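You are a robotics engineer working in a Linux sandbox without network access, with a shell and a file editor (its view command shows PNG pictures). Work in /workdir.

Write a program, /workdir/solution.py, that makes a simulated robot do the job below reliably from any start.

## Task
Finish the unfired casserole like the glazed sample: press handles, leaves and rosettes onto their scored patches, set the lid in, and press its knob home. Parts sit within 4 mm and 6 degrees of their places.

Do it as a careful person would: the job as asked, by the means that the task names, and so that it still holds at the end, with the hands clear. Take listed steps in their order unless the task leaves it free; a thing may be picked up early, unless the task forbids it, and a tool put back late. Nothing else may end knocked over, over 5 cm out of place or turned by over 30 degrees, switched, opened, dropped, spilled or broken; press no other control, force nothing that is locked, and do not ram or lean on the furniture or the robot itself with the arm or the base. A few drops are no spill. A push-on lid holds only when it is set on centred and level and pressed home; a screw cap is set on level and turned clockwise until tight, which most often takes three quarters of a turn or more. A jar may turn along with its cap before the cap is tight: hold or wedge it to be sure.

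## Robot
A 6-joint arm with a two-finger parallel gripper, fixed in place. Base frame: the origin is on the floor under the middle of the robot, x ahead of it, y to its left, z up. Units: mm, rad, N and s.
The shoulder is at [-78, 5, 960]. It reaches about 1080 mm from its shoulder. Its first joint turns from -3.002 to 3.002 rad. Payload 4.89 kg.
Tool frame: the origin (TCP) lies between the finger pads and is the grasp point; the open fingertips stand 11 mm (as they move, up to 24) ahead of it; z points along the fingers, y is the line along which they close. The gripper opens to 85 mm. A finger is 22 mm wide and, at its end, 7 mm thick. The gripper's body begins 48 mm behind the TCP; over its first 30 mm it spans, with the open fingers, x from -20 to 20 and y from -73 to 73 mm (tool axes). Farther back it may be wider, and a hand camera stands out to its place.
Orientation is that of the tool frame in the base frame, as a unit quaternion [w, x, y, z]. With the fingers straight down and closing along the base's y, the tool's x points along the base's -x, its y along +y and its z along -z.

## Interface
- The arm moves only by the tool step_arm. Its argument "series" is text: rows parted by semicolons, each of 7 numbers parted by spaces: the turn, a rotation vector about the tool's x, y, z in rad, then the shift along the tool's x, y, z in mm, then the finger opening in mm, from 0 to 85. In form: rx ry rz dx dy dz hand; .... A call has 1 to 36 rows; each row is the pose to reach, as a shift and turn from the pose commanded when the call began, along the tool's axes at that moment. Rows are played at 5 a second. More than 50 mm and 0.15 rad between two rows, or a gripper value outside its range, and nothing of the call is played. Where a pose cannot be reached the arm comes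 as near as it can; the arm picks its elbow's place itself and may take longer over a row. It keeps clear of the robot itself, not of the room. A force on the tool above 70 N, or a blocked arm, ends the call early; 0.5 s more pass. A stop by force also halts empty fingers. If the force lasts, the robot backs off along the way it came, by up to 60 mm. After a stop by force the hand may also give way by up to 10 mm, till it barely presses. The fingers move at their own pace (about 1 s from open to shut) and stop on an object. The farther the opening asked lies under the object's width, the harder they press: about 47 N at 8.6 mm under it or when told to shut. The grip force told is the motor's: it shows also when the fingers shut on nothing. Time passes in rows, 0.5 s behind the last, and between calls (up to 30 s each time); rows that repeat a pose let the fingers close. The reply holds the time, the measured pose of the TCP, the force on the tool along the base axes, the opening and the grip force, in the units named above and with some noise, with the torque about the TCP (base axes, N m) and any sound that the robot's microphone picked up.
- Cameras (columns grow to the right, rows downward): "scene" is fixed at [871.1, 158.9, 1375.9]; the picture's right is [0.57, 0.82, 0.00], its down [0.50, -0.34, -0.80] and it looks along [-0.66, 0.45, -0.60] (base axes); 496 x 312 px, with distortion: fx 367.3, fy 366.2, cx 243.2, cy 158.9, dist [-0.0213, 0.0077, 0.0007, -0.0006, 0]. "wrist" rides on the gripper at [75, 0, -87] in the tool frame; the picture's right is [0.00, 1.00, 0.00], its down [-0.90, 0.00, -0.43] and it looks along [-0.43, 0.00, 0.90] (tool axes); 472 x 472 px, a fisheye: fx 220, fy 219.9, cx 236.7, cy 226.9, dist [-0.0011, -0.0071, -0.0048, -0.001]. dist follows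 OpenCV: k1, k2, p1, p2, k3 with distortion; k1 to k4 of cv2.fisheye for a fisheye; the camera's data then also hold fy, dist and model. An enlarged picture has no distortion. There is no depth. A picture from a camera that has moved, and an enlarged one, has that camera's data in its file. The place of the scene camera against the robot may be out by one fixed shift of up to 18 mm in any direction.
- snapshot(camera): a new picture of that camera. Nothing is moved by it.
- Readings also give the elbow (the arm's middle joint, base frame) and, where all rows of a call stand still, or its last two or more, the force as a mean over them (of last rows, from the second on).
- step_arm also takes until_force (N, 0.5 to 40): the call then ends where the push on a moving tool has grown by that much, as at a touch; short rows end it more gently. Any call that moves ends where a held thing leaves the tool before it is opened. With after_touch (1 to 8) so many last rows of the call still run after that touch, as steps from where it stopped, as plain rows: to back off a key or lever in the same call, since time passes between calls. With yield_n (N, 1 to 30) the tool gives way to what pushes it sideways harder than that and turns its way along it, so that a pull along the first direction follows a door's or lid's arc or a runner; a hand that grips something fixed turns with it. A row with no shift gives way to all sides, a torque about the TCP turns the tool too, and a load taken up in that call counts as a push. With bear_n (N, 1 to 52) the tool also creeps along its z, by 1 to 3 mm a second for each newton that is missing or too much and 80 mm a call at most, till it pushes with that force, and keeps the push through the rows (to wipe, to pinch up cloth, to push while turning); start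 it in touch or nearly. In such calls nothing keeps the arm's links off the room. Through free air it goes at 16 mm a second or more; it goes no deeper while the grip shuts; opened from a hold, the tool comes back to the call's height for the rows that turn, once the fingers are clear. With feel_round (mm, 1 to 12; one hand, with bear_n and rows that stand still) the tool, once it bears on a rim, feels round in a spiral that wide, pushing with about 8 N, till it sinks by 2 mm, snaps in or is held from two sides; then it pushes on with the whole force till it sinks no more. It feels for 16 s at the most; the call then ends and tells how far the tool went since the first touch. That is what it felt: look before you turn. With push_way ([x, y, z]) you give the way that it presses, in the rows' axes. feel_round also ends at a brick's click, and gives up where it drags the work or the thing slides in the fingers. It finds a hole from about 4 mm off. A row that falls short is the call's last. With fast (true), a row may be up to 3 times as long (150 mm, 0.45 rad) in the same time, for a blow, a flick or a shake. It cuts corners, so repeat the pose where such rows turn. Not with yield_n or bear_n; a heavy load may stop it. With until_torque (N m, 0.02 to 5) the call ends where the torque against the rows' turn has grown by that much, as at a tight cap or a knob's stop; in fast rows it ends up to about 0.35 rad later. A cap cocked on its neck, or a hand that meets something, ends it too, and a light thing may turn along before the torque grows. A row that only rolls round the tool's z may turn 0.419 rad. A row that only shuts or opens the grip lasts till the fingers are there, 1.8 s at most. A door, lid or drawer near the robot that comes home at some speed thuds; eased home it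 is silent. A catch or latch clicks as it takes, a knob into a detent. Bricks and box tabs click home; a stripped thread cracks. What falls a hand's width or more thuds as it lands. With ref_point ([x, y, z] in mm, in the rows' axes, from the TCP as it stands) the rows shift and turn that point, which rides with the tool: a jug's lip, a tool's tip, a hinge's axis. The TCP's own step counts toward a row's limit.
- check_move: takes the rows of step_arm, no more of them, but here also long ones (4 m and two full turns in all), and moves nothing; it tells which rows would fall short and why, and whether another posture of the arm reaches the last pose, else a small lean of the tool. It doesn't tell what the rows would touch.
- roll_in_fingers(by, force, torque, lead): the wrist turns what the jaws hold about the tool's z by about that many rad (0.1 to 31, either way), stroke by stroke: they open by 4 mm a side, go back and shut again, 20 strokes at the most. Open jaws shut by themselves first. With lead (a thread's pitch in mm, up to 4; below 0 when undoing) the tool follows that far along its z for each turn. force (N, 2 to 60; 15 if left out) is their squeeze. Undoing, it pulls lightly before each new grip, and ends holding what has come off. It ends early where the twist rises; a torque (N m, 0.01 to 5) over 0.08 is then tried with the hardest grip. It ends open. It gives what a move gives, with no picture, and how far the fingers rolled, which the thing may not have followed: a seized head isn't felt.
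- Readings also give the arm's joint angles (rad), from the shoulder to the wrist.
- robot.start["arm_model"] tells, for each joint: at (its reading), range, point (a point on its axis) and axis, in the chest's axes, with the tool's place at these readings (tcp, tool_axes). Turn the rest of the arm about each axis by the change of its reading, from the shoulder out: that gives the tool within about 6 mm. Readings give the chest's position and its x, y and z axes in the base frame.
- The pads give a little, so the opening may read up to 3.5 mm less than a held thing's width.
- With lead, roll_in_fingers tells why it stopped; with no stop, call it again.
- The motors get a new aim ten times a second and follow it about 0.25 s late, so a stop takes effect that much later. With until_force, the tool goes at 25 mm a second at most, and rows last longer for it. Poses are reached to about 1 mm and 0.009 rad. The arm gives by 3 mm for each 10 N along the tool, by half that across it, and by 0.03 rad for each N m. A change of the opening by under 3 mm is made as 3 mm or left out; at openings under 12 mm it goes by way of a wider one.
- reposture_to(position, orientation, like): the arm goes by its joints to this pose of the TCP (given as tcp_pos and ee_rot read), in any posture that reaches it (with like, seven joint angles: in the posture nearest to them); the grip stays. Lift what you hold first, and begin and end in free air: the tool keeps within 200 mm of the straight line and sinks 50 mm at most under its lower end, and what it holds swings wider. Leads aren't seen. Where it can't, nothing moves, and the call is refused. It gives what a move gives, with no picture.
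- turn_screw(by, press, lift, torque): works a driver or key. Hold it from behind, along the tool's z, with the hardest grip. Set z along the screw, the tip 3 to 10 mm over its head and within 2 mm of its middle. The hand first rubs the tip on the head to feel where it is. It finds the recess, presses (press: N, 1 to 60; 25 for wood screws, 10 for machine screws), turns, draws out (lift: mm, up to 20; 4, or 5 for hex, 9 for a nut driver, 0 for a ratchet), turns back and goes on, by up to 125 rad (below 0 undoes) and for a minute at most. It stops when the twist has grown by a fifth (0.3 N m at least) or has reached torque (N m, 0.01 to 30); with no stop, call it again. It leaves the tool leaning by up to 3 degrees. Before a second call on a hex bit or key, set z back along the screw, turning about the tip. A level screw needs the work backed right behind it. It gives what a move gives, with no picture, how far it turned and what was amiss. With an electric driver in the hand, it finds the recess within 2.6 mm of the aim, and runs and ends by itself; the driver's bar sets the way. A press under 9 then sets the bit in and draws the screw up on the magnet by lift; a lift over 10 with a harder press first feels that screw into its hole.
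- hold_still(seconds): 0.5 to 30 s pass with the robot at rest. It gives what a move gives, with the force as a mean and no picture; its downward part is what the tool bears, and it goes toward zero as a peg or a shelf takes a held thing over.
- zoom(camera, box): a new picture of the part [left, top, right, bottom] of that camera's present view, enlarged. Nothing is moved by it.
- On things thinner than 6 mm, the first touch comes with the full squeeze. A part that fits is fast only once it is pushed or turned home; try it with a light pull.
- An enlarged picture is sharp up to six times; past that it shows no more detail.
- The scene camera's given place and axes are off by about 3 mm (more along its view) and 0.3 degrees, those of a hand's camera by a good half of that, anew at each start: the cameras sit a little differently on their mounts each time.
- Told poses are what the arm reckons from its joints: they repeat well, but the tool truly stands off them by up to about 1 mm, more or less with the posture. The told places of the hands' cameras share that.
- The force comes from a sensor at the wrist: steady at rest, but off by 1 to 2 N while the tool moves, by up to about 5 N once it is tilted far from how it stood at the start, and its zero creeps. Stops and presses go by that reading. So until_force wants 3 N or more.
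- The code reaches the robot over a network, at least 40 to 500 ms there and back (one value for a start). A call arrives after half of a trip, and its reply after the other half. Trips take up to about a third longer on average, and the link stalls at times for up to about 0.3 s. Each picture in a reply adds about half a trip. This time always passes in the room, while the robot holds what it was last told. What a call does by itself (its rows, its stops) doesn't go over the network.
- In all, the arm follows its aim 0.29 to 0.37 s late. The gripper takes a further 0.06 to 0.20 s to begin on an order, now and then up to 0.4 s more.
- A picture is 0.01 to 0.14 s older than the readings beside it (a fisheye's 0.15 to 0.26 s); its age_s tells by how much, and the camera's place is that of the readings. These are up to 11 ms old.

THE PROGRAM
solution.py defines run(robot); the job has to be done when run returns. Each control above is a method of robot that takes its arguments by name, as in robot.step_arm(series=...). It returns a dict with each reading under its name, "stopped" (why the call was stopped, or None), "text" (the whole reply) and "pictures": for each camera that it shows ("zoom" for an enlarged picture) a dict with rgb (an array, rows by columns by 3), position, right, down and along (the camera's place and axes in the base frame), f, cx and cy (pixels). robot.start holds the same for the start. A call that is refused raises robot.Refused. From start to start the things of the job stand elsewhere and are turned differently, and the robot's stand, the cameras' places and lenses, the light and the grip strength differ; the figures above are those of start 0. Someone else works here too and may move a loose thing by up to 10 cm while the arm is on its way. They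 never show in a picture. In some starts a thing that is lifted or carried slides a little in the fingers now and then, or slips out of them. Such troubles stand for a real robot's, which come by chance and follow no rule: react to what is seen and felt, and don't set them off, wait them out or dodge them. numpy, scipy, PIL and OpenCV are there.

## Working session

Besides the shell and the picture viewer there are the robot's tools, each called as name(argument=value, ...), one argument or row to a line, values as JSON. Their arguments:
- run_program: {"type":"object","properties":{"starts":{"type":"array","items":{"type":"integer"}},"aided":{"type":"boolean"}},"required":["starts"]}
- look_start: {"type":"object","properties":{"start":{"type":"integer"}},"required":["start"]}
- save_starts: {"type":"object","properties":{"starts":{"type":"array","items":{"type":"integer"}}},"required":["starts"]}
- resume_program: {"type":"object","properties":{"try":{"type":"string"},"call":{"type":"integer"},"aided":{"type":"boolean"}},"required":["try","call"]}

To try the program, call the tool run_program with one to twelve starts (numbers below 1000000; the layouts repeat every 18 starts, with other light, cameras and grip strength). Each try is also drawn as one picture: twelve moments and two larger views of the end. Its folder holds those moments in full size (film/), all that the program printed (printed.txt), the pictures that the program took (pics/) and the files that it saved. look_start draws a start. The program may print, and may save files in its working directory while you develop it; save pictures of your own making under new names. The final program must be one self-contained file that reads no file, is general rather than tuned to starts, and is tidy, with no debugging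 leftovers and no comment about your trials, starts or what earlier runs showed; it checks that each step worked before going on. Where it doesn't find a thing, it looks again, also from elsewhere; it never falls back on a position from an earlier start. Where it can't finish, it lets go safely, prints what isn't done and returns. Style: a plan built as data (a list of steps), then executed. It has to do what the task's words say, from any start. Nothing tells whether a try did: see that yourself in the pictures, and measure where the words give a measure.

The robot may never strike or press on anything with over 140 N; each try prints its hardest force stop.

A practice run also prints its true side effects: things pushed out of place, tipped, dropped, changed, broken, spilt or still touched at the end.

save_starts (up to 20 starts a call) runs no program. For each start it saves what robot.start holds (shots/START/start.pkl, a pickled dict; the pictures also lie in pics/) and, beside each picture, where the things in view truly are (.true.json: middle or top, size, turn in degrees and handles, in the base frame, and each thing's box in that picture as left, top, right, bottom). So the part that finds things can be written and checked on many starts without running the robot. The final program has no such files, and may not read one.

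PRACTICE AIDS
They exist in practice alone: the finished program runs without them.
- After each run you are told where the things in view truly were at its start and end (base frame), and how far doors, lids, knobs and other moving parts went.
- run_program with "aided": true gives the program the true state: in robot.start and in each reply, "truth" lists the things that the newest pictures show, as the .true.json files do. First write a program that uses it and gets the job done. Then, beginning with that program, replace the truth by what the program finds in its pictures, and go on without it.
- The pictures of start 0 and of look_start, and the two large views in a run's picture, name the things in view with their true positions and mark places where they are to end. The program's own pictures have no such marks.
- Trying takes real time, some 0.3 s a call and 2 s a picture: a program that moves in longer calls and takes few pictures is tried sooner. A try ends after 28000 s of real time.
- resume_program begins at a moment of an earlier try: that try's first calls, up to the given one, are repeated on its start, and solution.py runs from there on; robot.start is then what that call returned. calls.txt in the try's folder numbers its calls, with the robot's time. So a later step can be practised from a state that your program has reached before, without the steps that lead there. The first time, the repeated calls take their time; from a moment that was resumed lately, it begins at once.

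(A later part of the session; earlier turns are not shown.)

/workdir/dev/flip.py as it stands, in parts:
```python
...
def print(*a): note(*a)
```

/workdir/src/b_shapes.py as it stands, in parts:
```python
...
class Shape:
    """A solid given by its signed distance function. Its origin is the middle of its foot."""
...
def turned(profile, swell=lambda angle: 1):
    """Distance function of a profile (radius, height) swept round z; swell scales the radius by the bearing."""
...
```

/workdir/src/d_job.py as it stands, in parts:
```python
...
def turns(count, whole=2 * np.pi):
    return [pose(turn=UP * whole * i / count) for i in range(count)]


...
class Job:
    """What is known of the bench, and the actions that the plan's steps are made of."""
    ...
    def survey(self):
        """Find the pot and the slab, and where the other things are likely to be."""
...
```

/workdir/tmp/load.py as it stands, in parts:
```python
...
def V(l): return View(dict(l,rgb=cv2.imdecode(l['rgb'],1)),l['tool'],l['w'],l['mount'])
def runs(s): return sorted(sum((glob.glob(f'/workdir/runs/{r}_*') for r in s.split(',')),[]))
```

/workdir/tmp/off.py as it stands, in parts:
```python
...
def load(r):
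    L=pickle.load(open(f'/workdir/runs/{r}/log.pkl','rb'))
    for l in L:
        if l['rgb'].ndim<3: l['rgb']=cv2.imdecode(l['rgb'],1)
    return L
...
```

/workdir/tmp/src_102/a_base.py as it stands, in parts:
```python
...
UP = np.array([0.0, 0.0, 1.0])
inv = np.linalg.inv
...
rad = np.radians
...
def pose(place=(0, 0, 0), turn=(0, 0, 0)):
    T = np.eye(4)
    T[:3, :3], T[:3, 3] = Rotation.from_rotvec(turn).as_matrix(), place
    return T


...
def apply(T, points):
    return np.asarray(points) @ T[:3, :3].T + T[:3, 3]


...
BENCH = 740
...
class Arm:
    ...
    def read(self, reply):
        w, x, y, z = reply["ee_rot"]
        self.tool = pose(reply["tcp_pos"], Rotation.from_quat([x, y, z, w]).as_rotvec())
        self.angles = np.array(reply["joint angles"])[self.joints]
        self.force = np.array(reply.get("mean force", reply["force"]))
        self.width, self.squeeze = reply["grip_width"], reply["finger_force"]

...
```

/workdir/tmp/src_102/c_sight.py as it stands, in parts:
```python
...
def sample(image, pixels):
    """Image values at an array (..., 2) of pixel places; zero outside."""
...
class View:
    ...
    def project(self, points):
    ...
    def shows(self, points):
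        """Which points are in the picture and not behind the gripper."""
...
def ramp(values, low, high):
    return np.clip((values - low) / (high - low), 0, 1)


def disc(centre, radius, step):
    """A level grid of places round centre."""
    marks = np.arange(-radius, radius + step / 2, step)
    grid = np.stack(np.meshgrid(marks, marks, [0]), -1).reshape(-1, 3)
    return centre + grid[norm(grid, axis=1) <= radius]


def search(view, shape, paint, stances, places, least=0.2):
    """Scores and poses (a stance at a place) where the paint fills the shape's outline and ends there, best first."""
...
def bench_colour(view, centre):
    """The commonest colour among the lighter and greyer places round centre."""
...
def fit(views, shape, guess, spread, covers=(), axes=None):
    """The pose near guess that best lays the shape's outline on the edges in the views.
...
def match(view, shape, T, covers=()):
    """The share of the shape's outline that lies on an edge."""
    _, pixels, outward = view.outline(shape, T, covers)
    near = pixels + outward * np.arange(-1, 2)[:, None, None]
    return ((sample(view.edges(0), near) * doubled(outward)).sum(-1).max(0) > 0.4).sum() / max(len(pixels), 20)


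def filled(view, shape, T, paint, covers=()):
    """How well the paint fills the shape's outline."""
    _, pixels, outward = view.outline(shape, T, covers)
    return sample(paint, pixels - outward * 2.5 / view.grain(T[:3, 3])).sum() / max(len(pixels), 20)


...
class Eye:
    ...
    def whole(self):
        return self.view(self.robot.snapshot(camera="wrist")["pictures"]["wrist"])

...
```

```bash
cd /workdir && python - <<'E'
import json,glob,numpy as np
for s in range(18):
    T={}
    for f in glob.glob(f'shots/{s}/pics/*.true.json')+glob.glob(f'shots/{s}/*.true.json'):
        d=json.load(open(f)); d=d if isinstance(d,list) else d.get('things',d)
        for t in d: T[t['name']]=t
    if s==0: print(T['glazed sample'], list(T))
    p=np.array(T['unfired casserole']['centre']); a=np.radians(T['unfired casserole']['yaw']-90)
    R=np.array([[np.cos(a),np.sin(a)],[-np.sin(a),np.cos(a)]])
    print(s,p[:2],T['unfired casserole']['yaw'],*[(n.split()[-1],(R@(np.array(T[n]['centre'])-p)[:2]).round().tolist()) for n in ('glazed sample','knobless lid','clay knob','slate slab','dark cone rack') if n in T])
E
```

```text
Traceback (most recent call last):
  File "<stdin>", line 7, in <module>
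KeyError: 'glazed sample'
```

View /workdir/runs/104_start103/film.png

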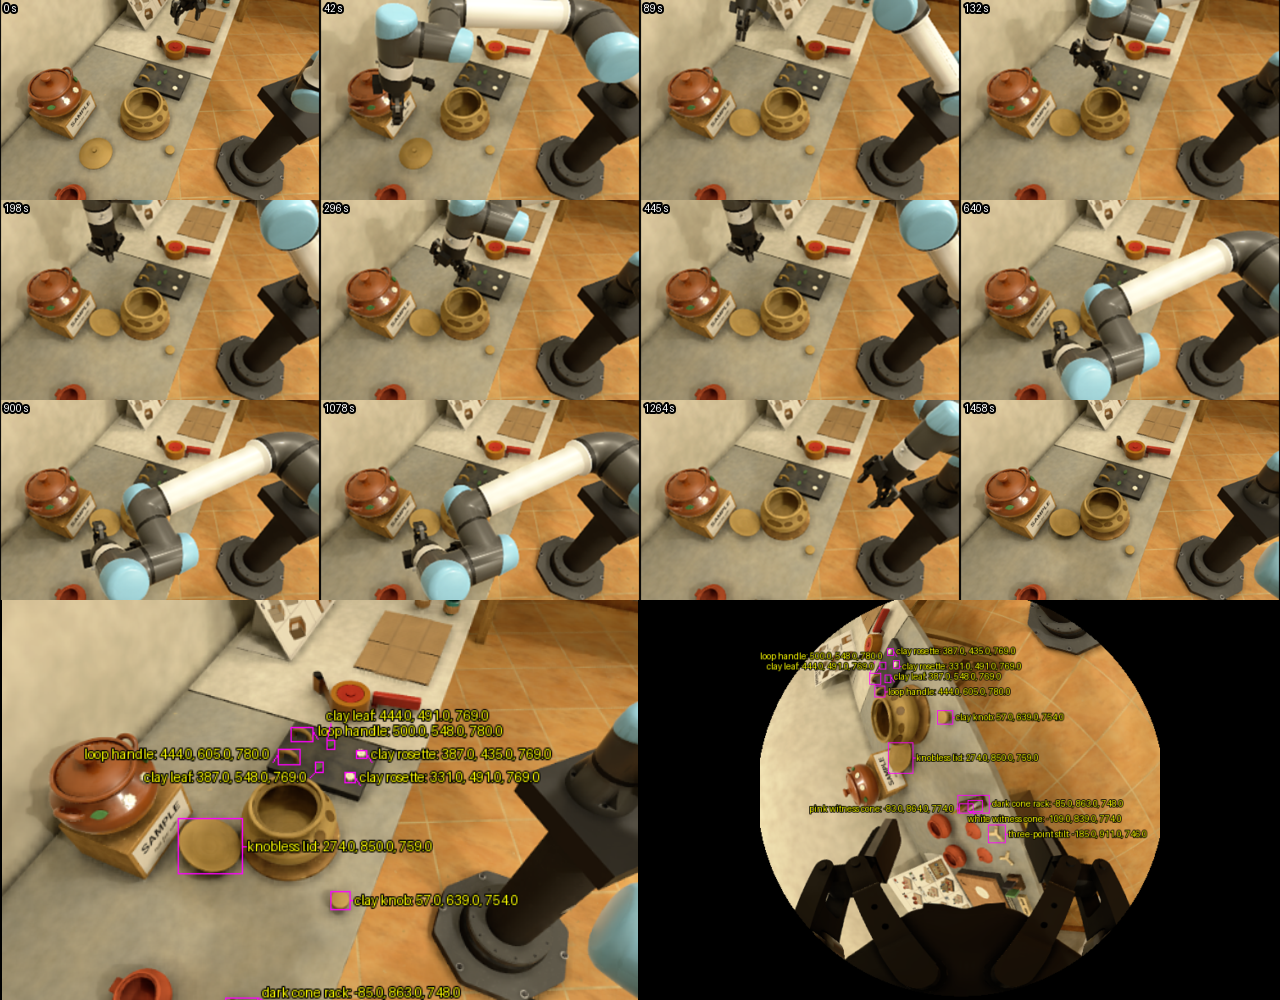

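```bash
cd /workdir && ls shots | head -30 | tr '\n' ' '; ls shots/0 shots/0/pics; python - <<'E'
import json,glob,numpy as np
for s in range(18):
    T={}
    for f in glob.glob(f'shots/{s}/pics/*.true.json')+glob.glob(f'shots/{s}/*.true.json'):
        d=json.load(open(f)); d=d if isinstance(d,list) else d.get('things',d)
        for t in d: T[t['name']]=t
    if s==1: print(T.get('glazed sample'))
    if 'unfired casserole' not in T: print(s,list(T)[:4]); continue
    p=np.array(T['unfired casserole']['centre']); a=np.radians(T['unfired casserole']['yaw']-90)
    R=np.array([[np.cos(a),np.sin(a)],[-np.sin(a),np.cos(a)]])
    print(s,p[:2],T['unfired casserole']['yaw'],*[(n.split()[-1],(R@(np.array(T[n]['centre'])-p)[:2]).round().tolist()) for n in ('glazed sample','knobless lid','clay knob','slate slab','dark cone rack') if n in T])
E
```

```text
0 1 10 100 101 102 103 106 11 12 13 14 15 16 17 2 3 4 5 6 7 8 9 shots/0:
pics
start.pkl

shots/0/pics:
000_scene.json
000_scene.png
000_scene.true.json
000_wrist.json
000_wrist.png
000_wrist.true.json
0 ['loop handle', 'clay leaf', 'clay rosette', 'knobless lid']
None
1 ['loop handle', 'clay leaf', 'clay rosette', 'knobless lid']
2 [385. 605.] -45.0 ('lid', [4.0, -217.0]) ('knob', [143.0, -218.0]) ('slab', [-39.0, 230.0])
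3 [315. 605.] -45.0 ('lid', [-28.0, -221.0]) ('knob', [152.0, 49.0]) ('slab', [7.0, 219.0])
4 ['loop handle', 'clay leaf', 'clay rosette', 'knobless lid']
5 ['loop handle', 'clay leaf', 'clay rosette', 'knobless lid']
6 [173. 675.] -45.0 ('lid', [-81.0, -219.0]) ('knob', [157.0, -276.0]) ('slab', [13.0, 228.0])
7 ['loop handle', 'clay leaf', 'clay rosette', 'knobless lid']
8 [315. 675.] -45.0 ('lid', [-5.0, -235.0]) ('knob', [141.0, -156.0]) ('slab', [28.0, 233.0])
9 [385. 605.] -45.0 ('lid', [28.0, -247.0]) ('knob', [178.0, 37.0]) ('slab', [61.0, 235.0])
10 ['loop handle', 'clay leaf', 'clay rosette', 'knobless lid']
11 [279. 711.] -45.0 ('lid', [71.0, -231.0]) ('knob', [-139.0, -206.0]) ('slab', [22.0, 224.0])
12 ['loop handle', 'clay leaf', 'clay rosette', 'knobless lid']
13 [244. 675.] -45.0 ('lid', [-114.0, -227.0]) ('knob', [158.0, -107.0]) ('slab', [-12.0, 231.0])
14 [315. 605.] -45.0 ('lid', [-123.0, -239.0]) ('knob', [145.0, -221.0]) ('slab', [4.0, 232.0]) ('rack', [100.0, -365.0])
15 [385. 675.] -45.0 ('lid', [88.0, -228.0]) ('knob', [152.0, 47.0]) ('slab', [23.0, 229.0])
16 [244. 675.] -45.0 ('lid', [8.0, -229.0]) ('knob', [150.0, -113.0]) ('slab', [31.0, 226.0])
17 [350. 640.] -45.0 ('lid', [-119.0, -256.0]) ('knob', [85.0, -146.0]) ('slab', [43.0, 233.0])
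```

```bash
cd /workdir && cat tmp/load.py | head -40; cat > tmp/top.py <<'E'
from load import *
import re
ims=[]
for r in runs('093')+runs('087')[6:]:
    L=load(r); l=L[1]; v=V(l)
    n=open(f'/workdir/runs/{r}/notes.txt').read()
    x,y,a=map(float,re.search(r'^pot ([-\d.]+),([-\d.]+) ([-\d.]+)',n,re.M).groups())
    P=pose((x,y,BENCH),UP*rad(a))
    g=np.stack(np.meshgrid(np.arange(-600,600,4),np.arange(-650,350,4)),-1)
    pts=np.dstack([g[...,1],g[...,0],0*g[...,0]])
    im=sample(l['rgb'],v.project(apply(P,pts)))[...,::-1].copy()
    cv2.putText(im,r[-2:]+' L%d'%(int(r[-2:])%18),(3,14),0,.5,(255,255,255),1); ims.append(im)
cv2.imwrite('/workdir/tmp/m.png',np.vstack([np.hstack(ims[i:i+6]) for i in range(0,18,6)]))
E
cd tmp && python top.py
```

```text
import sys,pickle,glob,re,types,json
src=''.join(open(f'/workdir/src/{f}.py').read() for f in ('a_base','b_shapes','c_sight','d_job'))
src='\n'.join(l for l in src.split('\n') if not l.endswith('#D') or '"mark"' in l)
M=types.ModuleType('M'); sys.modules['M']=M; exec(src,M.__dict__); globals().update({k:v for k,v in M.__dict__.items() if not k.startswith('__')})
np.set_printoptions(precision=2,suppress=True,linewidth=200)
def V(l): return View(dict(l,rgb=cv2.imdecode(l['rgb'],1)),l['tool'],l['w'],l['mount'])
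def runs(s): return sorted(sum((glob.glob(f'/workdir/runs/{r}_*') for r in s.split(',')),[]))Traceback (most recent call last):
  File "/workdir/tmp/top.py", line 5, in <module>
    L=load(r); l=L[1]; v=V(l)
      ^^^^
NameError: name 'load' is not defined. Did you mean: 'float'?
```

```bash
cd /workdir/tmp && sed -i "s|L=load(r); l=L\[1\]; v=V(l)|L=pickle.load(open(r+'/log.pkl','rb')); v=V(L[1]); l=v.picture|; s|f'/workdir/runs/{r}/notes.txt'|r+'/notes.txt'|" top.py && python top.py
```

```text
(no output)
```

View /workdir/tmp/m.png

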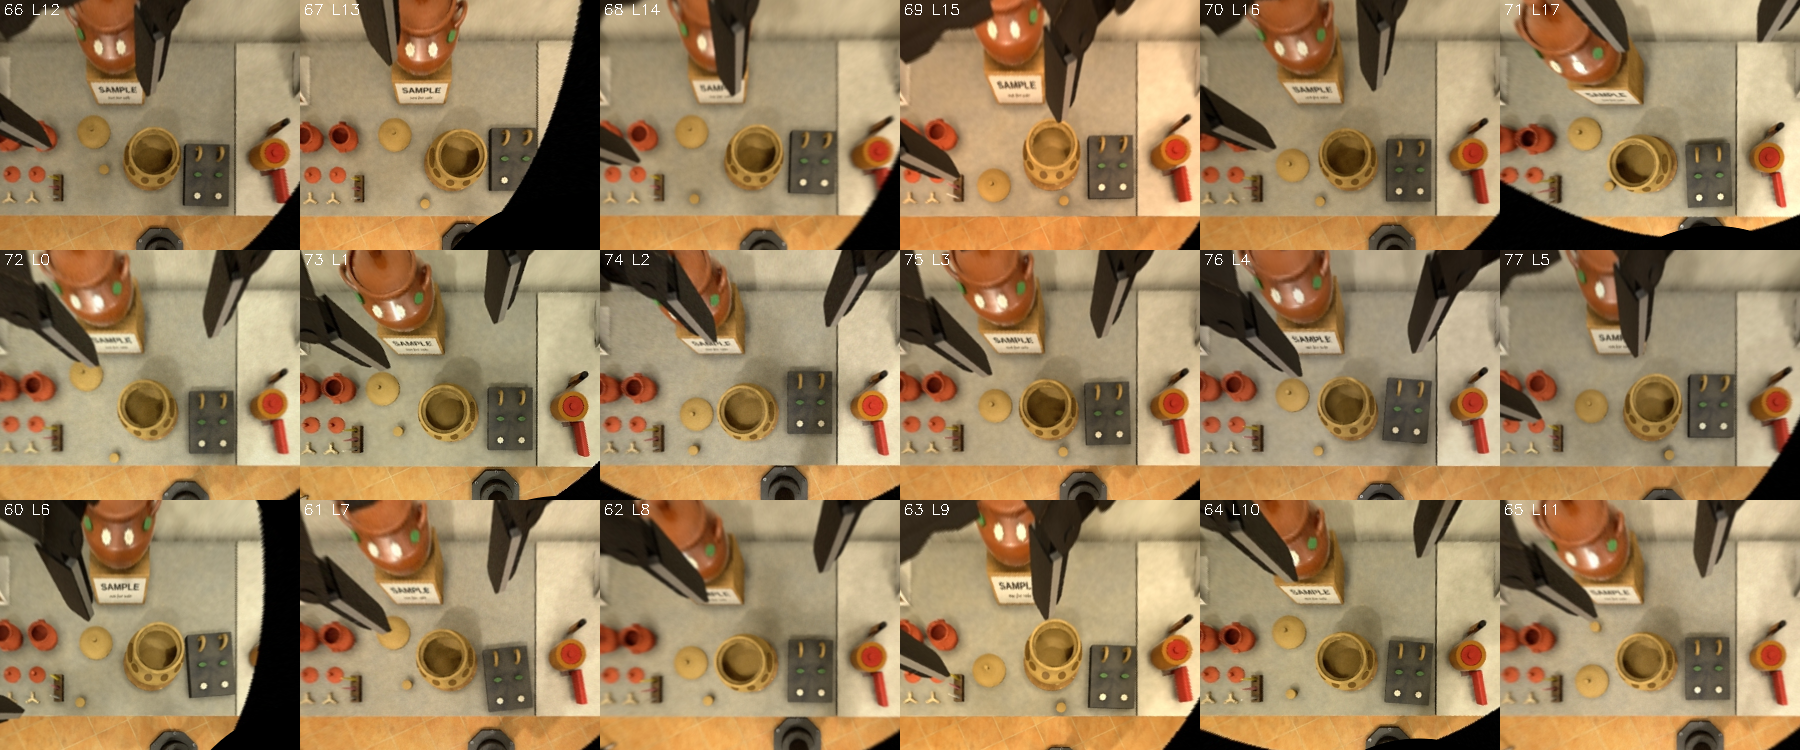

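```bash
cd /workdir/tmp && sed -n 1,30p pl.py | cut -c1-220; cat > smp.py <<'E'
from load import *
from multiprocessing import Pool
GL=Shape(turned([(68,110),(88,134),(100,165),(97,182),(78,205),(78,228),(20,245)]),105,250,shell=4,tries=200000)
def one(r):
    L=pickle.load(open(r+'/log.pkl','rb')); v=V(L[1])
    n=open(r+'/notes.txt').read()
    x,y,a=map(float,re.search(r'^pot ([-\d.]+),([-\d.]+) ([-\d.]+)',n,re.M).groups())
    P=pose((x,y,BENCH),UP*rad(a)); true=apply(P,(-320,-120,0))
    b=bench_colour(v,P[:3,3]); light,red,yel=np.moveaxis(v.colour-np.float32(b),-1,0)
    pts=disc(true+170*UP,70,6); pts=pts[v.shows(pts)]
    rr=np.percentile(sample(red,v.project(pts)),[10,50,90]) if len(pts) else 0
    g=ramp(red,0.33,0.48)
    f=search(v,GL,g,turns(1),disc(P[:3,3],500,8),least=0.05)
    return r[-11:],len(pts),rr,[(round(s,2),apply(inv(P),T[:3,3])[:2].round()-(-320,-120)) for s,T in f[:2]]
with Pool(8) as p:
    for o in p.map(one,runs('093,087,079')): print(*o)
E
python smp.py
```

```text
exec(open('/workdir/tmp/off.py').read().split('def tpot')[0]); exec(open('/workdir/src/d_job.py').read())
LOG=[]; tag=lambda:''
def note(*a): print(*[x if isinstance(x,str) else np.round(x,1) for x in a],end=' ')
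K={'HANDLE':HANDLES,'LEAF':LEAVES,'ROSETTE':ROSETTES,'LID':LIDS,'KNOB':KNOBS}
def job(case):
    r,i,s,T,c=case
    class R: start=pickle.load(open(f'shots/{r.split("start")[1]}/start.pkl','rb'))
    j=Job(R); j.slab,j.pot=c[0][1],c[1][1]; j.solids=lambda:[(globals()[a],b) for a,b in c]
    j.arm.angles=j.arm.solve(j.eye.stand(j.slab[:3,3],400)); return j
cases=pickle.load(open('tmp/cases.pkl','rb'))
if __name__=='__main__':
  for n,case in enumerate(cases):
    if len(sys.argv)>1 and str(n) not in sys.argv[1:]: continue
    r,i,s,T,c=case; j=job(case); k=K[s]; t=time.time()
    if hasattr(j,'settled'): T=j.settled(k,T)
    print(n,r[-3:],i,s,k.middle(T),round(np.degrees(np.arccos(T[2,2]))),end=' ')
    try: j.plan_regrasp(k,T,apply(j.slab,UP*25)) or j.plan_nudge(k,T)
    except Trouble as e: print('NONE grips',len(list(j.grips(k,T))),end=' ')
    print(round(time.time()-t,1),'s')
079_start42 99 [-0.08  0.16  0.42] [(np.float64(0.41), array([-2., -4.])), (np.float64(0.21), array([371., 550.]))]
079_start43 379 [0.11 0.42 0.5 ] [(np.float64(0.51), array([-3., -3.])), (np.float64(0.28), array([ 223., -196.]))]
079_start44 141 [0.01 0.36 0.5 ] [(np.float64(0.4), array([-2., -5.])), (np.float64(0.28), array([ 309., -214.]))]
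079_start45 109 [-0.04  0.22  0.46] [(np.float64(0.5), array([-14.,  -3.])), (np.float64(0.22), array([ 403., -288.]))]
079_start46 34 [-0.05  0.26  0.4 ] [(np.float64(0.48), array([-2., -6.])), (np.float64(0.27), array([ 327., -140.]))]
079_start47 64 [-0.09  0.42  0.51] [(np.float64(0.2), array([422., 567.])), (np.float64(0.19), array([-14.,  -4.]))]
079_start48 32 [0.42 0.47 0.51] [(np.float64(0.24), array([ 332., -259.])), (np.float64(0.17), array([ 338., -219.]))]
079_start49 258 [0.13 0.42 0.52] [(np.float64(0.41), array([-2., -4.])), (np.float64(0.26), array([ 190., -174.]))]
079_start50 38 [0.44 0.51 0.63] [(np.float64(0.35), array([-8.,  1.])), (np.float64(0.27), array([ 202., -197.]))]
079_start51 0 0 [(np.float64(0.33), array([ 338., -197.])), (np.float64(0.28), array([ 258., -186.]))]
079_start52 0 0 [(np.float64(0.29), array([ 264., -248.])), (np.float64(0.26), array([ 355., -236.]))]
079_start53 428 [0.09 0.43 0.5 ] [(np.float64(0.49), array([ -8., -10.])), (np.float64(0.22), array([-93., -27.]))]
087_start54 15 [0.42 0.51 0.62] [(np.float64(0.31), array([-3.,  7.])), (np.float64(0.26), array([ 223., -185.]))]
087_start55 191 [-0.04  0.39  0.5 ] [(np.float64(0.46), array([-2., -5.])), (np.float64(0.23), array([77., -5.]))]
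087_start56 340 [0.05 0.43 0.49] [(np.float64(0.35), array([-3., -2.])), (np.float64(0.29), array([ 295., -259.]))]
087_start57 310 [0.05 0.41 0.51] [(np.float64(0.53), array([-8.,  1.])), (np.float64(0.34), array([ 321., -236.]))]
087_start58 267 [0.02 0.37 0.48] [(np.float64(0.52), array([-8.,  0.])), (np.float64(0.2), array([420., 567.]))]
087_start59 325 [0.07 0.42 0.49] [(np.float64(0.52), array([-8.,  1.])), (np.float64(0.32), array([ 366., -214.]))]
087_start60 264 [0.23 0.4  0.49] [(np.float64(0.46), array([-8.,  1.])), (np.float64(0.28), array([ 355., -349.]))]
087_start61 201 [-0.08  0.32  0.49] [(np.float64(0.38), array([-9., -8.])), (np.float64(0.25), array([ 228., -191.]))]
087_start62 301 [0.31 0.43 0.52] [(np.float64(0.36), array([-3., -4.])), (np.float64(0.27), array([ 331., -157.]))]
087_start63 57 [-0.11  0.17  0.29] [(np.float64(0.27), array([-8.,  2.])), (np.float64(0.23), array([ 252., -202.]))]
087_start64 286 [0.22 0.45 0.54] [(np.float64(0.39), array([-2., -5.])), (np.float64(0.3), array([ 224., -197.]))]
087_start65 353 [0.05 0.42 0.5 ] [(np.float64(0.51), array([-2., -5.])), (np.float64(0.27), array([ 224., -197.]))]
093_start66 333 [0.15 0.43 0.5 ] [(np.float64(0.38), array([-3., -4.])), (np.float64(0.28), array([ 319., -248.]))]
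093_start67 305 [0.12 0.42 0.48] [(np.float64(0.36), array([3., 1.])), (np.float64(0.23), array([37., 35.]))]
093_start68 117 [0.01 0.46 0.51] [(np.float64(0.27), array([-2.,  6.])), (np.float64(0.26), array([ 241., -214.]))]
093_start69 0 0 [(np.float64(0.42), array([-8.,  1.])), (np.float64(0.25), array([ 355., -236.]))]
093_start70 216 [-0.03  0.34  0.51] [(np.float64(0.57), array([-2., -4.])), (np.float64(0.26), array([ 377., -270.]))]
093_start71 237 [-0.07  0.39  0.51] [(np.float64(0.37), array([-2., -4.])), (np.float64(0.34), array([ 207., -180.]))]
093_start72 310 [0.03 0.38 0.49] [(np.float64(0.42), array([-14.,  -4.])), (np.float64(0.27), array([ 224., -197.]))]
093_start73 420 [0.21 0.44 0.5 ] [(np.float64(0.62), array([-3., -4.])), (np.float64(0.27), array([ 336., -253.]))]
093_start74 166 [0.3  0.44 0.54] [(np.float64(0.4), array([3., 1.])), (np.float64(0.28), array([ 331., -168.]))]
093_start75 279 [0.   0.39 0.51] [(np.float64(0.5), array([-8.,  1.])), (np.float64(0.3), array([ 236., -208.]))]
093_start76 145 [-0.05  0.24  0.37] [(np.float64(0.46), array([-2., -4.])), (np.float64(0.26), array([ 314., -219.]))]
093_start77 122 [0.02 0.31 0.5 ] [(np.float64(0.28), array([-2.,  7.])), (np.float64(0.22), array([ 241., -202.]))]
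```

```bash
cd /workdir && cat src/a_base.py src/b_shapes.py src/c_sight.py src/d_job.py dev/tail.py > solution.py; cat >> solution.py <<'E'
_lap = Job.look_at_pot
def lap(self, pot, d):
    v = _lap(self, pot, d); self.eye.whole(); return v
Job.look_at_pot = lap
def _run(robot):
    Job(robot).survey()
E
```

```text
(no output)
```

run_program(
  starts=[100,101,102],
  aided=true,
)

```text
start 100: the program ran to its end; ended at 38 s after 14 calls; force stops 0; side effects: none; picture: runs/105_start100/film.png
truly, at the start (base frame, mm): loop handle middle [555.0, 568.0, 780.0], turned 41.0 degrees; loop handle middle [607.0, 508.0, 780.0], turned 41.0 degrees; clay leaf middle [494.0, 516.0, 769.0], turned -49.0 degrees; clay leaf middle [546.0, 455.0, 769.0], turned -49.0 degrees; clay rosette middle [434.0, 464.0, 769.0], turned -49.0 degrees; clay rosette middle [486.0, 403.0, 769.0], turned -49.0 degrees; knobless lid middle [301.0, 934.0, 757.0], turned 103.0 degrees; clay knob middle [143.0, 748.0, 754.0], turned -154.0 degrees; white witness cone middle [33.0, 839.0, 774.0], turned -45.0 degrees; pink witness cone middle [58.0, 864.0, 774.0], turned -45.0 degrees; unfired casserole middle [385.0, 675.0, 803.0], turned -45.0 degrees; dark cone rack middle [57.0, 863.0, 748.0], turned 45.0 degrees; yellow witness cone middle [84.0, 890.0, 774.0], turned -45.0 degrees; three-point stilt middle [-44.0, 911.0, 746.0], turned -45.0 degrees
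truly, at the end (base frame, mm): loop handle middle [555.0, 568.0, 780.0], turned 41.0 degrees; loop handle middle [607.0, 508.0, 780.0], turned 41.0 degrees; clay leaf middle [494.0, 516.0, 769.0], turned -49.0 degrees; clay leaf middle [546.0, 455.0, 769.0], turned -49.0 degrees; clay rosette middle [434.0, 464.0, 769.0], turned -49.0 degrees; clay rosette middle [486.0, 403.0, 769.0], turned -49.0 degrees; knobless lid middle [301.0, 934.0, 757.0], turned 103.0 degrees; clay knob middle [143.0, 748.0, 754.0], turned -154.0 degrees; unfired casserole middle [385.0, 675.0, 803.0], turned -45.0 degrees; yellow witness cone middle [84.0, 890.0, 774.0], turned -45.0 degrees; glazed sample middle [527.0, 986.0, 929.0], turned -45.0 degrees; pink witness cone middle [58.0, 864.0, 774.0], turned -45.0 degrees; dark cone rack middle [57.0, 863.0, 748.0], turned 45.0 degrees; white witness cone middle [33.0, 839.0, 774.0], turned -45.0 degrees; little red pot middle [158.0, 1030.0, 769.0], turned -45.0 degrees; sample plinth middle [527.0, 986.0, 795.0], turned -45.0 degrees

start 101: the program ran to its end; ended at 41 s after 14 calls; force stops 0; side effects: none; picture: runs/105_start101/film.png
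truly, at the start (base frame, mm): loop handle middle [449.0, 622.0, 780.0], turned 45.0 degrees; loop handle middle [507.0, 566.0, 780.0], turned 45.0 degrees; clay leaf middle [393.0, 565.0, 769.0], turned -45.0 degrees; clay leaf middle [450.0, 509.0, 769.0], turned -45.0 degrees; clay rosette middle [337.0, 508.0, 769.0], turned -45.0 degrees; clay rosette middle [394.0, 452.0, 769.0], turned -45.0 degrees; knobless lid middle [66.0, 824.0, 757.0], turned -137.0 degrees; clay knob middle [231.0, 955.0, 754.0], turned -113.0 degrees; red tape gun middle [598.0, 377.0, 769.0], turned 55.0 degrees; slate slab middle [422.0, 537.0, 752.0], turned -45.0 degrees; brown carton left bottom flap middle [684.0, 140.0, 748.0], turned to 0.0 degrees (shut 90.0, open 0.0); brown carton left wall middle [739.0, 195.0, 748.0], turned to 2.0 degrees (shut 90.0, open 0.0); brown carton front bottom flap middle [699.0, 119.0, 742.0], turned to 0.0 degrees (shut 90.0, open 0.0)
truly, at the end (base frame, mm): loop handle middle [449.0, 622.0, 780.0], turned 45.0 degrees; loop handle middle [507.0, 566.0, 780.0], turned 45.0 degrees; clay leaf middle [393.0, 565.0, 769.0], turned -45.0 degrees; clay leaf middle [450.0, 509.0, 769.0], turned -45.0 degrees; clay rosette middle [337.0, 508.0, 769.0], turned -45.0 degrees; clay rosette middle [394.0, 452.0, 769.0], turned -45.0 degrees; knobless lid middle [66.0, 824.0, 757.0], turned -137.0 degrees; clay knob middle [231.0, 955.0, 754.0], turned -113.0 degrees; unfired casserole middle [279.0, 711.0, 803.0], turned -45.0 degrees; yellow witness cone middle [-22.0, 925.0, 774.0], turned -45.0 degrees; glazed sample middle [421.0, 1022.0, 929.0], turned -45.0 degrees; pink witness cone middle [-48.0, 900.0, 774.0], turned -45.0 degrees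; dark cone rack middle [-49.0, 898.0, 748.0], turned 45.0 degrees; white witness cone middle [-73.0, 874.0, 774.0], turned -45.0 degrees; little red pot middle [52.0, 1066.0, 769.0], turned -45.0 degrees; sample plinth middle [421.0, 1022.0, 795.0], turned -45.0 degrees
truly, parts that move: brown carton left bottom flap turns from 90 (shut) to 0 (open) degrees: 0 at the start, 0 to 0 on the way, 0 at the end; brown carton left wall turns from 90 (shut) to 0 (open) degrees: 2 at the start, 2 to 2 on the way, 2 at the end; brown carton front bottom flap turns from 90 (shut) to 0 (open) degrees: 0 at the start, 0 to 0 on the way, 0 at the end

start 102: the program ran to its end; ended at 32 s after 14 calls; force stops 0; side effects: none; picture: runs/105_start102/film.png
truly, at the start (base frame, mm): loop handle middle [497.0, 464.0, 780.0], turned 44.0 degrees; loop handle middle [552.0, 407.0, 780.0], turned 44.0 degrees; clay leaf middle [439.0, 409.0, 769.0], turned -46.0 degrees; clay leaf middle [495.0, 351.0, 769.0], turned -46.0 degrees; clay rosette middle [382.0, 353.0, 769.0], turned -46.0 degrees; clay rosette middle [437.0, 296.0, 769.0], turned -46.0 degrees; knobless lid middle [277.0, 818.0, 757.0], turned 151.0 degrees; clay knob middle [201.0, 676.0, 754.0], turned -179.0 degrees; red tape gun middle [668.0, 235.0, 769.0], turned 55.0 degrees; brown carton left bottom flap middle [755.0, -2.0, 748.0], turned to 0.0 degrees (shut 90.0, open 0.0); brown carton front bottom flap middle [770.0, -22.0, 742.0], turned to 0.0 degrees (shut 90.0, open 0.0); brown carton left wall middle [810.0, 53.0, 748.0], turned to 2.0 degrees (shut 90.0, open 0.0); brown carton middle [827.0, 35.0, 742.0], turned -45.0 degrees; brown carton left top flap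 middle [864.0, 108.0, 748.0], turned to 0.0 degrees (shut 90.0, open 0.0); slate slab middle [467.0, 380.0, 752.0], turned -46.0 degrees
truly, at the end (base frame, mm): loop handle middle [497.0, 464.0, 780.0], turned 44.0 degrees; loop handle middle [552.0, 407.0, 780.0], turned 44.0 degrees; clay leaf middle [439.0, 409.0, 769.0], turned -46.0 degrees; clay leaf middle [495.0, 351.0, 769.0], turned -46.0 degrees; clay rosette middle [382.0, 353.0, 769.0], turned -46.0 degrees; clay rosette middle [437.0, 296.0, 769.0], turned -46.0 degrees; knobless lid middle [277.0, 818.0, 757.0], turned 151.0 degrees; clay knob middle [201.0, 676.0, 754.0], turned -179.0 degrees; unfired casserole middle [350.0, 569.0, 803.0], turned -45.0 degrees; yellow witness cone middle [48.0, 784.0, 774.0], turned -45.0 degrees; glazed sample middle [491.0, 880.0, 929.0], turned -45.0 degrees; pink witness cone middle [23.0, 758.0, 774.0], turned -45.0 degrees; dark cone rack middle [21.0, 757.0, 748.0], turned 45.0 degrees; white witness cone middle [-3.0, 733.0, 774.0], turned -45.0 degrees; little red pot middle [122.0, 924.0, 769.0], turned -45.0 degrees; sample plinth middle [491.0, 880.0, 795.0], turned -45.0 degrees
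truly, parts that move: brown carton left bottom flap turns from 90 (shut) to 0 (open) degrees: 0 at the start, 0 to 0 on the way, 0 at the end; brown carton front bottom flap turns from 90 (shut) to 0 (open) degrees: 0 at the start, 0 to 0 on the way, 0 at the end; brown carton left wall turns from 90 (shut) to 0 (open) degrees: 2 at the start, 2 to 2 on the way, 2 at the end; brown carton left top flap turns from 90 (shut) to 0 (open) degrees: 0 at the start, 0 to 0 on the way, 0 at the end
```

```bash
cd /workdir/tmp && cat > smp2.py <<'E'
from load import *
GL=Shape(turned([(68,110),(88,134),(100,165),(97,182),(78,205),(78,228),(20,245)]),105,250,shell=4,tries=200000)
ims=[]
for r in runs('105'):
    L=pickle.load(open(r+'/log.pkl','rb'))
    n=open(r+'/notes.txt').read()
    x,y,a=map(float,re.search(r'^pot ([-\d.]+),([-\d.]+) ([-\d.]+)',n,re.M).groups())
    P=pose((x,y,BENCH),UP*rad(a)); b=bench_colour(V(L[1]),P[:3,3])
    for i in (4,6,8):
        v=V(L[i]); light,red,yel=np.moveaxis(v.colour-np.float32(b),-1,0)
        g=ramp(red,0.3,0.45)
        f=search(v,GL,g,turns(1),disc(P[:3,3],500,8),least=0.05)
        print(r[-3:],i,[(float(round(s,2)),apply(inv(P),T[:3,3])[:2].round()-(-320,-120)) for s,T in f[:3]])
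        ims.append(cv2.resize(v.picture['rgb'][...,::-1],(330,330)))
cv2.imwrite('m.png',np.vstack([np.hstack(ims[i:i+3]) for i in (0,3)]))
E
python smp2.py
```

```text
100 4 [(0.38, array([ -8., -10.])), (0.25, array([ 246., -117.])), (0.2, array([31., 53.]))]
100 6 [(0.32, array([-3., -4.])), (0.19, array([77., -4.])), (0.18, array([-167.,   13.]))]
100 8 [(0.25, array([37., 24.])), (0.25, array([-3.,  7.])), (0.18, array([82., 24.]))]
101 4 [(0.37, array([-14., -16.])), (0.24, array([ 246., -118.])), (0.2, array([ 26., -10.]))]
101 6 [(0.33, array([ -8., -10.])), (0.18, array([-144.,    1.])), (0.18, array([ 99., -16.]))]
101 8 [(0.23, array([71., 24.])), (0.18, array([32., 18.])), (0.17, array([-2.,  7.]))]
102 4 [(0.42, array([-14., -16.])), (0.2, array([ 26., -11.])), (0.19, array([88., 52.]))]
102 6 [(0.3, array([ -8., -11.])), (0.18, array([ 270., -140.])), (0.18, array([71., 46.]))]
102 8 [(0.23, array([49., 23.])), (0.22, array([-8.,  1.])), (0.17, array([88., 29.]))]
```

View /workdir/tmp/m.png

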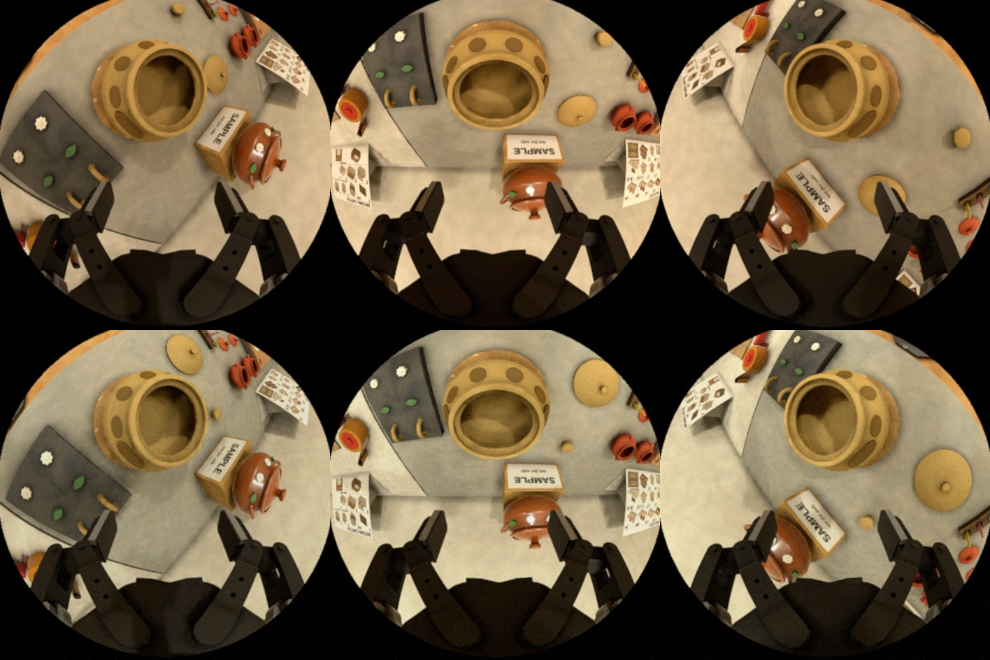

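```bash
cd /workdir/tmp && cat > smp3.py <<'E'
from load import *
from multiprocessing import Pool
import time
GL=Shape(turned([(68,110),(87,133),(99,159),(98,181),(72,214),(78,224),(74,228),(10,240),(19,262)]),100,262,shell=4,tries=300000)
def one(a):
    r,i=a
    L=pickle.load(open(r+'/log.pkl','rb'))
    n=open(r+'/notes.txt').read()
    x,y,a=map(float,re.search(r'^pot ([-\d.]+),([-\d.]+) ([-\d.]+)',n,re.M).groups())
    P=pose((x,y,BENCH),UP*rad(a)); b=bench_colour(V(L[1]),P[:3,3])
    v=V(L[i]); light,red,yel=np.moveaxis(v.colour-np.float32(b),-1,0)
    g=ramp(red,0.25,0.4); t=time.time()
    f=search(v,GL,g,turns(1),disc(P[:3,3],500,10),least=0.1)
    o=[]
    for s,T in f[:4]:
        T=fit([v],GL,T,(12,12,0,0,0,0))
        o.append('%.2f m%.2f f%.2f %s |'%(s,match(v,GL,T),filled(v,GL,T,g),apply(inv(P),T[:3,3])[:2].round()-(-320,-120)))
    return r[-3:],i,*o,round(time.time()-t,1)
with Pool(8) as p:
    for o in p.map(one,[(r,4) for r in runs('105')]+[(r,6) for r in runs('105')]+[(r,1) for r in runs('079')]): print(*o)
E
python smp3.py
```

```text
100 4 0.38 m0.66 f0.18 [ 1. -3.] | 0.28 m0.66 f0.17 [ 2. -1.] | 0.20 m0.22 f0.13 [ 245. -112.] | 0.18 m0.63 f0.16 [7. 3.] | 0.7
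101 4 0.47 m0.68 f0.18 [ 0. -5.] | 0.26 m0.70 f0.12 [ 3. -4.] | 0.20 m0.60 f0.10 [ 4. -3.] | 0.19 m0.21 f0.03 [ 266. -147.] | 0.6
102 4 0.42 m0.73 f0.30 [-6. -8.] | 0.30 m0.71 f0.25 [-3. -6.] | 0.20 m0.71 f0.19 [ 0. -3.] | 0.18 m0.19 f0.11 [ 246. -111.] | 0.7
100 6 0.35 m0.63 f0.45 [-7. -3.] | 0.19 m0.64 f0.45 [-7. -3.] | 0.17 m0.18 f0.32 [-210.    7.] | 0.17 m0.62 f0.44 [-7. -4.] | 0.7
101 6 0.37 m0.66 f0.47 [-4. -5.] | 0.23 m0.70 f0.47 [-4. -5.] | 0.19 m0.29 f0.15 [ 271. -178.] | 0.19 m0.26 f0.35 [-153.    1.] | 0.5
102 6 0.39 m0.70 f0.46 [-11.  -5.] | 0.23 m0.70 f0.46 [-11.  -5.] | 0.22 m0.54 f0.18 [23. -1.] | 0.16 m0.14 f0.15 [ 268. -163.] | 0.6
t42 1 0.39 m0.80 f0.22 [6. 5.] | 0.18 m0.71 f0.09 [21.  5.] | 0.15 m0.56 f0.07 [97. 49.] | 0.13 m0.84 f0.22 [6. 5.] | 0.3
t43 1 0.51 m0.77 f0.37 [18.  1.] | 0.22 m0.79 f0.40 [18.  1.] | 0.20 m0.22 f0.12 [ 309. -200.] | 0.18 m0.50 f0.85 [-112.  -64.] | 0.6
t44 1 0.33 m0.69 f0.75 [-1. -6.] | 0.20 m0.72 f0.25 [13. 12.] | 0.19 m0.32 f0.21 [ 300. -148.] | 0.17 m0.24 f0.09 [ 211. -181.] | 0.4
t45 1 0.40 m0.76 f0.92 [-10.  -2.] | 0.17 m0.83 f0.90 [-9. -2.] | 0.15 m0.40 f0.07 [103.  25.] | 0.15 m0.55 f0.42 [-49. -10.] | 0.5
t46 1 0.46 m0.63 f0.62 [-4. -8.] | 0.19 m0.21 f0.13 [ 302. -188.] | 0.19 m0.24 f0.12 [ 302. -189.] | 0.19 m0.33 f0.14 [ 224. -196.] | 0.3
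t47 1 0.21 m0.40 f0.39 [-11.  -4.] | 0.17 m0.17 f0.17 [ 355. -176.] | 0.15 m0.30 f0.20 [ 266. -245.] | 0.15 m0.43 f0.42 [ 346. -243.] | 0.5
t48 1 0.21 m0.27 f0.17 [ 310. -244.] | 0.17 m0.70 f0.61 [-3.  0.] | 0.12 m0.24 f0.01 [ 397. -356.] | 0.12 m0.28 f0.17 [ 310. -243.] | 0.5
t49 1 0.43 m0.81 f0.60 [0. 6.] | 0.20 m0.66 f0.68 [ 1. -5.] | 0.20 m0.79 f0.61 [0. 6.] | 0.20 m0.19 f0.20 [ 301. -104.] | 0.5
t50 1 0.19 m0.36 f0.09 [ 219. -209.] | 0.19 m0.22 f0.17 [ 281. -200.] | 0.18 m0.21 f0.18 [ 281. -201.] | 0.18 m0.25 f0.13 [ 264. -153.] | 0.5
t51 1 0.27 m0.21 f0.09 [ 347. -176.] | 0.16 m0.30 f0.30 [ 253. -103.] | 0.15 m0.33 f0.31 [ 258. -182.] | 0.14 m0.17 f0.06 [ 301. -163.] | 0.4
t52 1 0.19 m0.39 f0.38 [ 272. -238.] | 0.16 m0.28 f0.33 [ 393. -186.] | 0.16 m0.39 f0.38 [ 369. -320.] | 0.15 m0.19 f0.31 [ 373. -186.] | 0.3
t53 1 0.59 m0.62 f0.45 [ 1. -1.] | 0.21 m0.58 f0.34 [48. 73.] | 0.18 m0.61 f0.45 [1. 0.] | 0.17 m0.44 f0.55 [ -87. -110.] | 0.2
```

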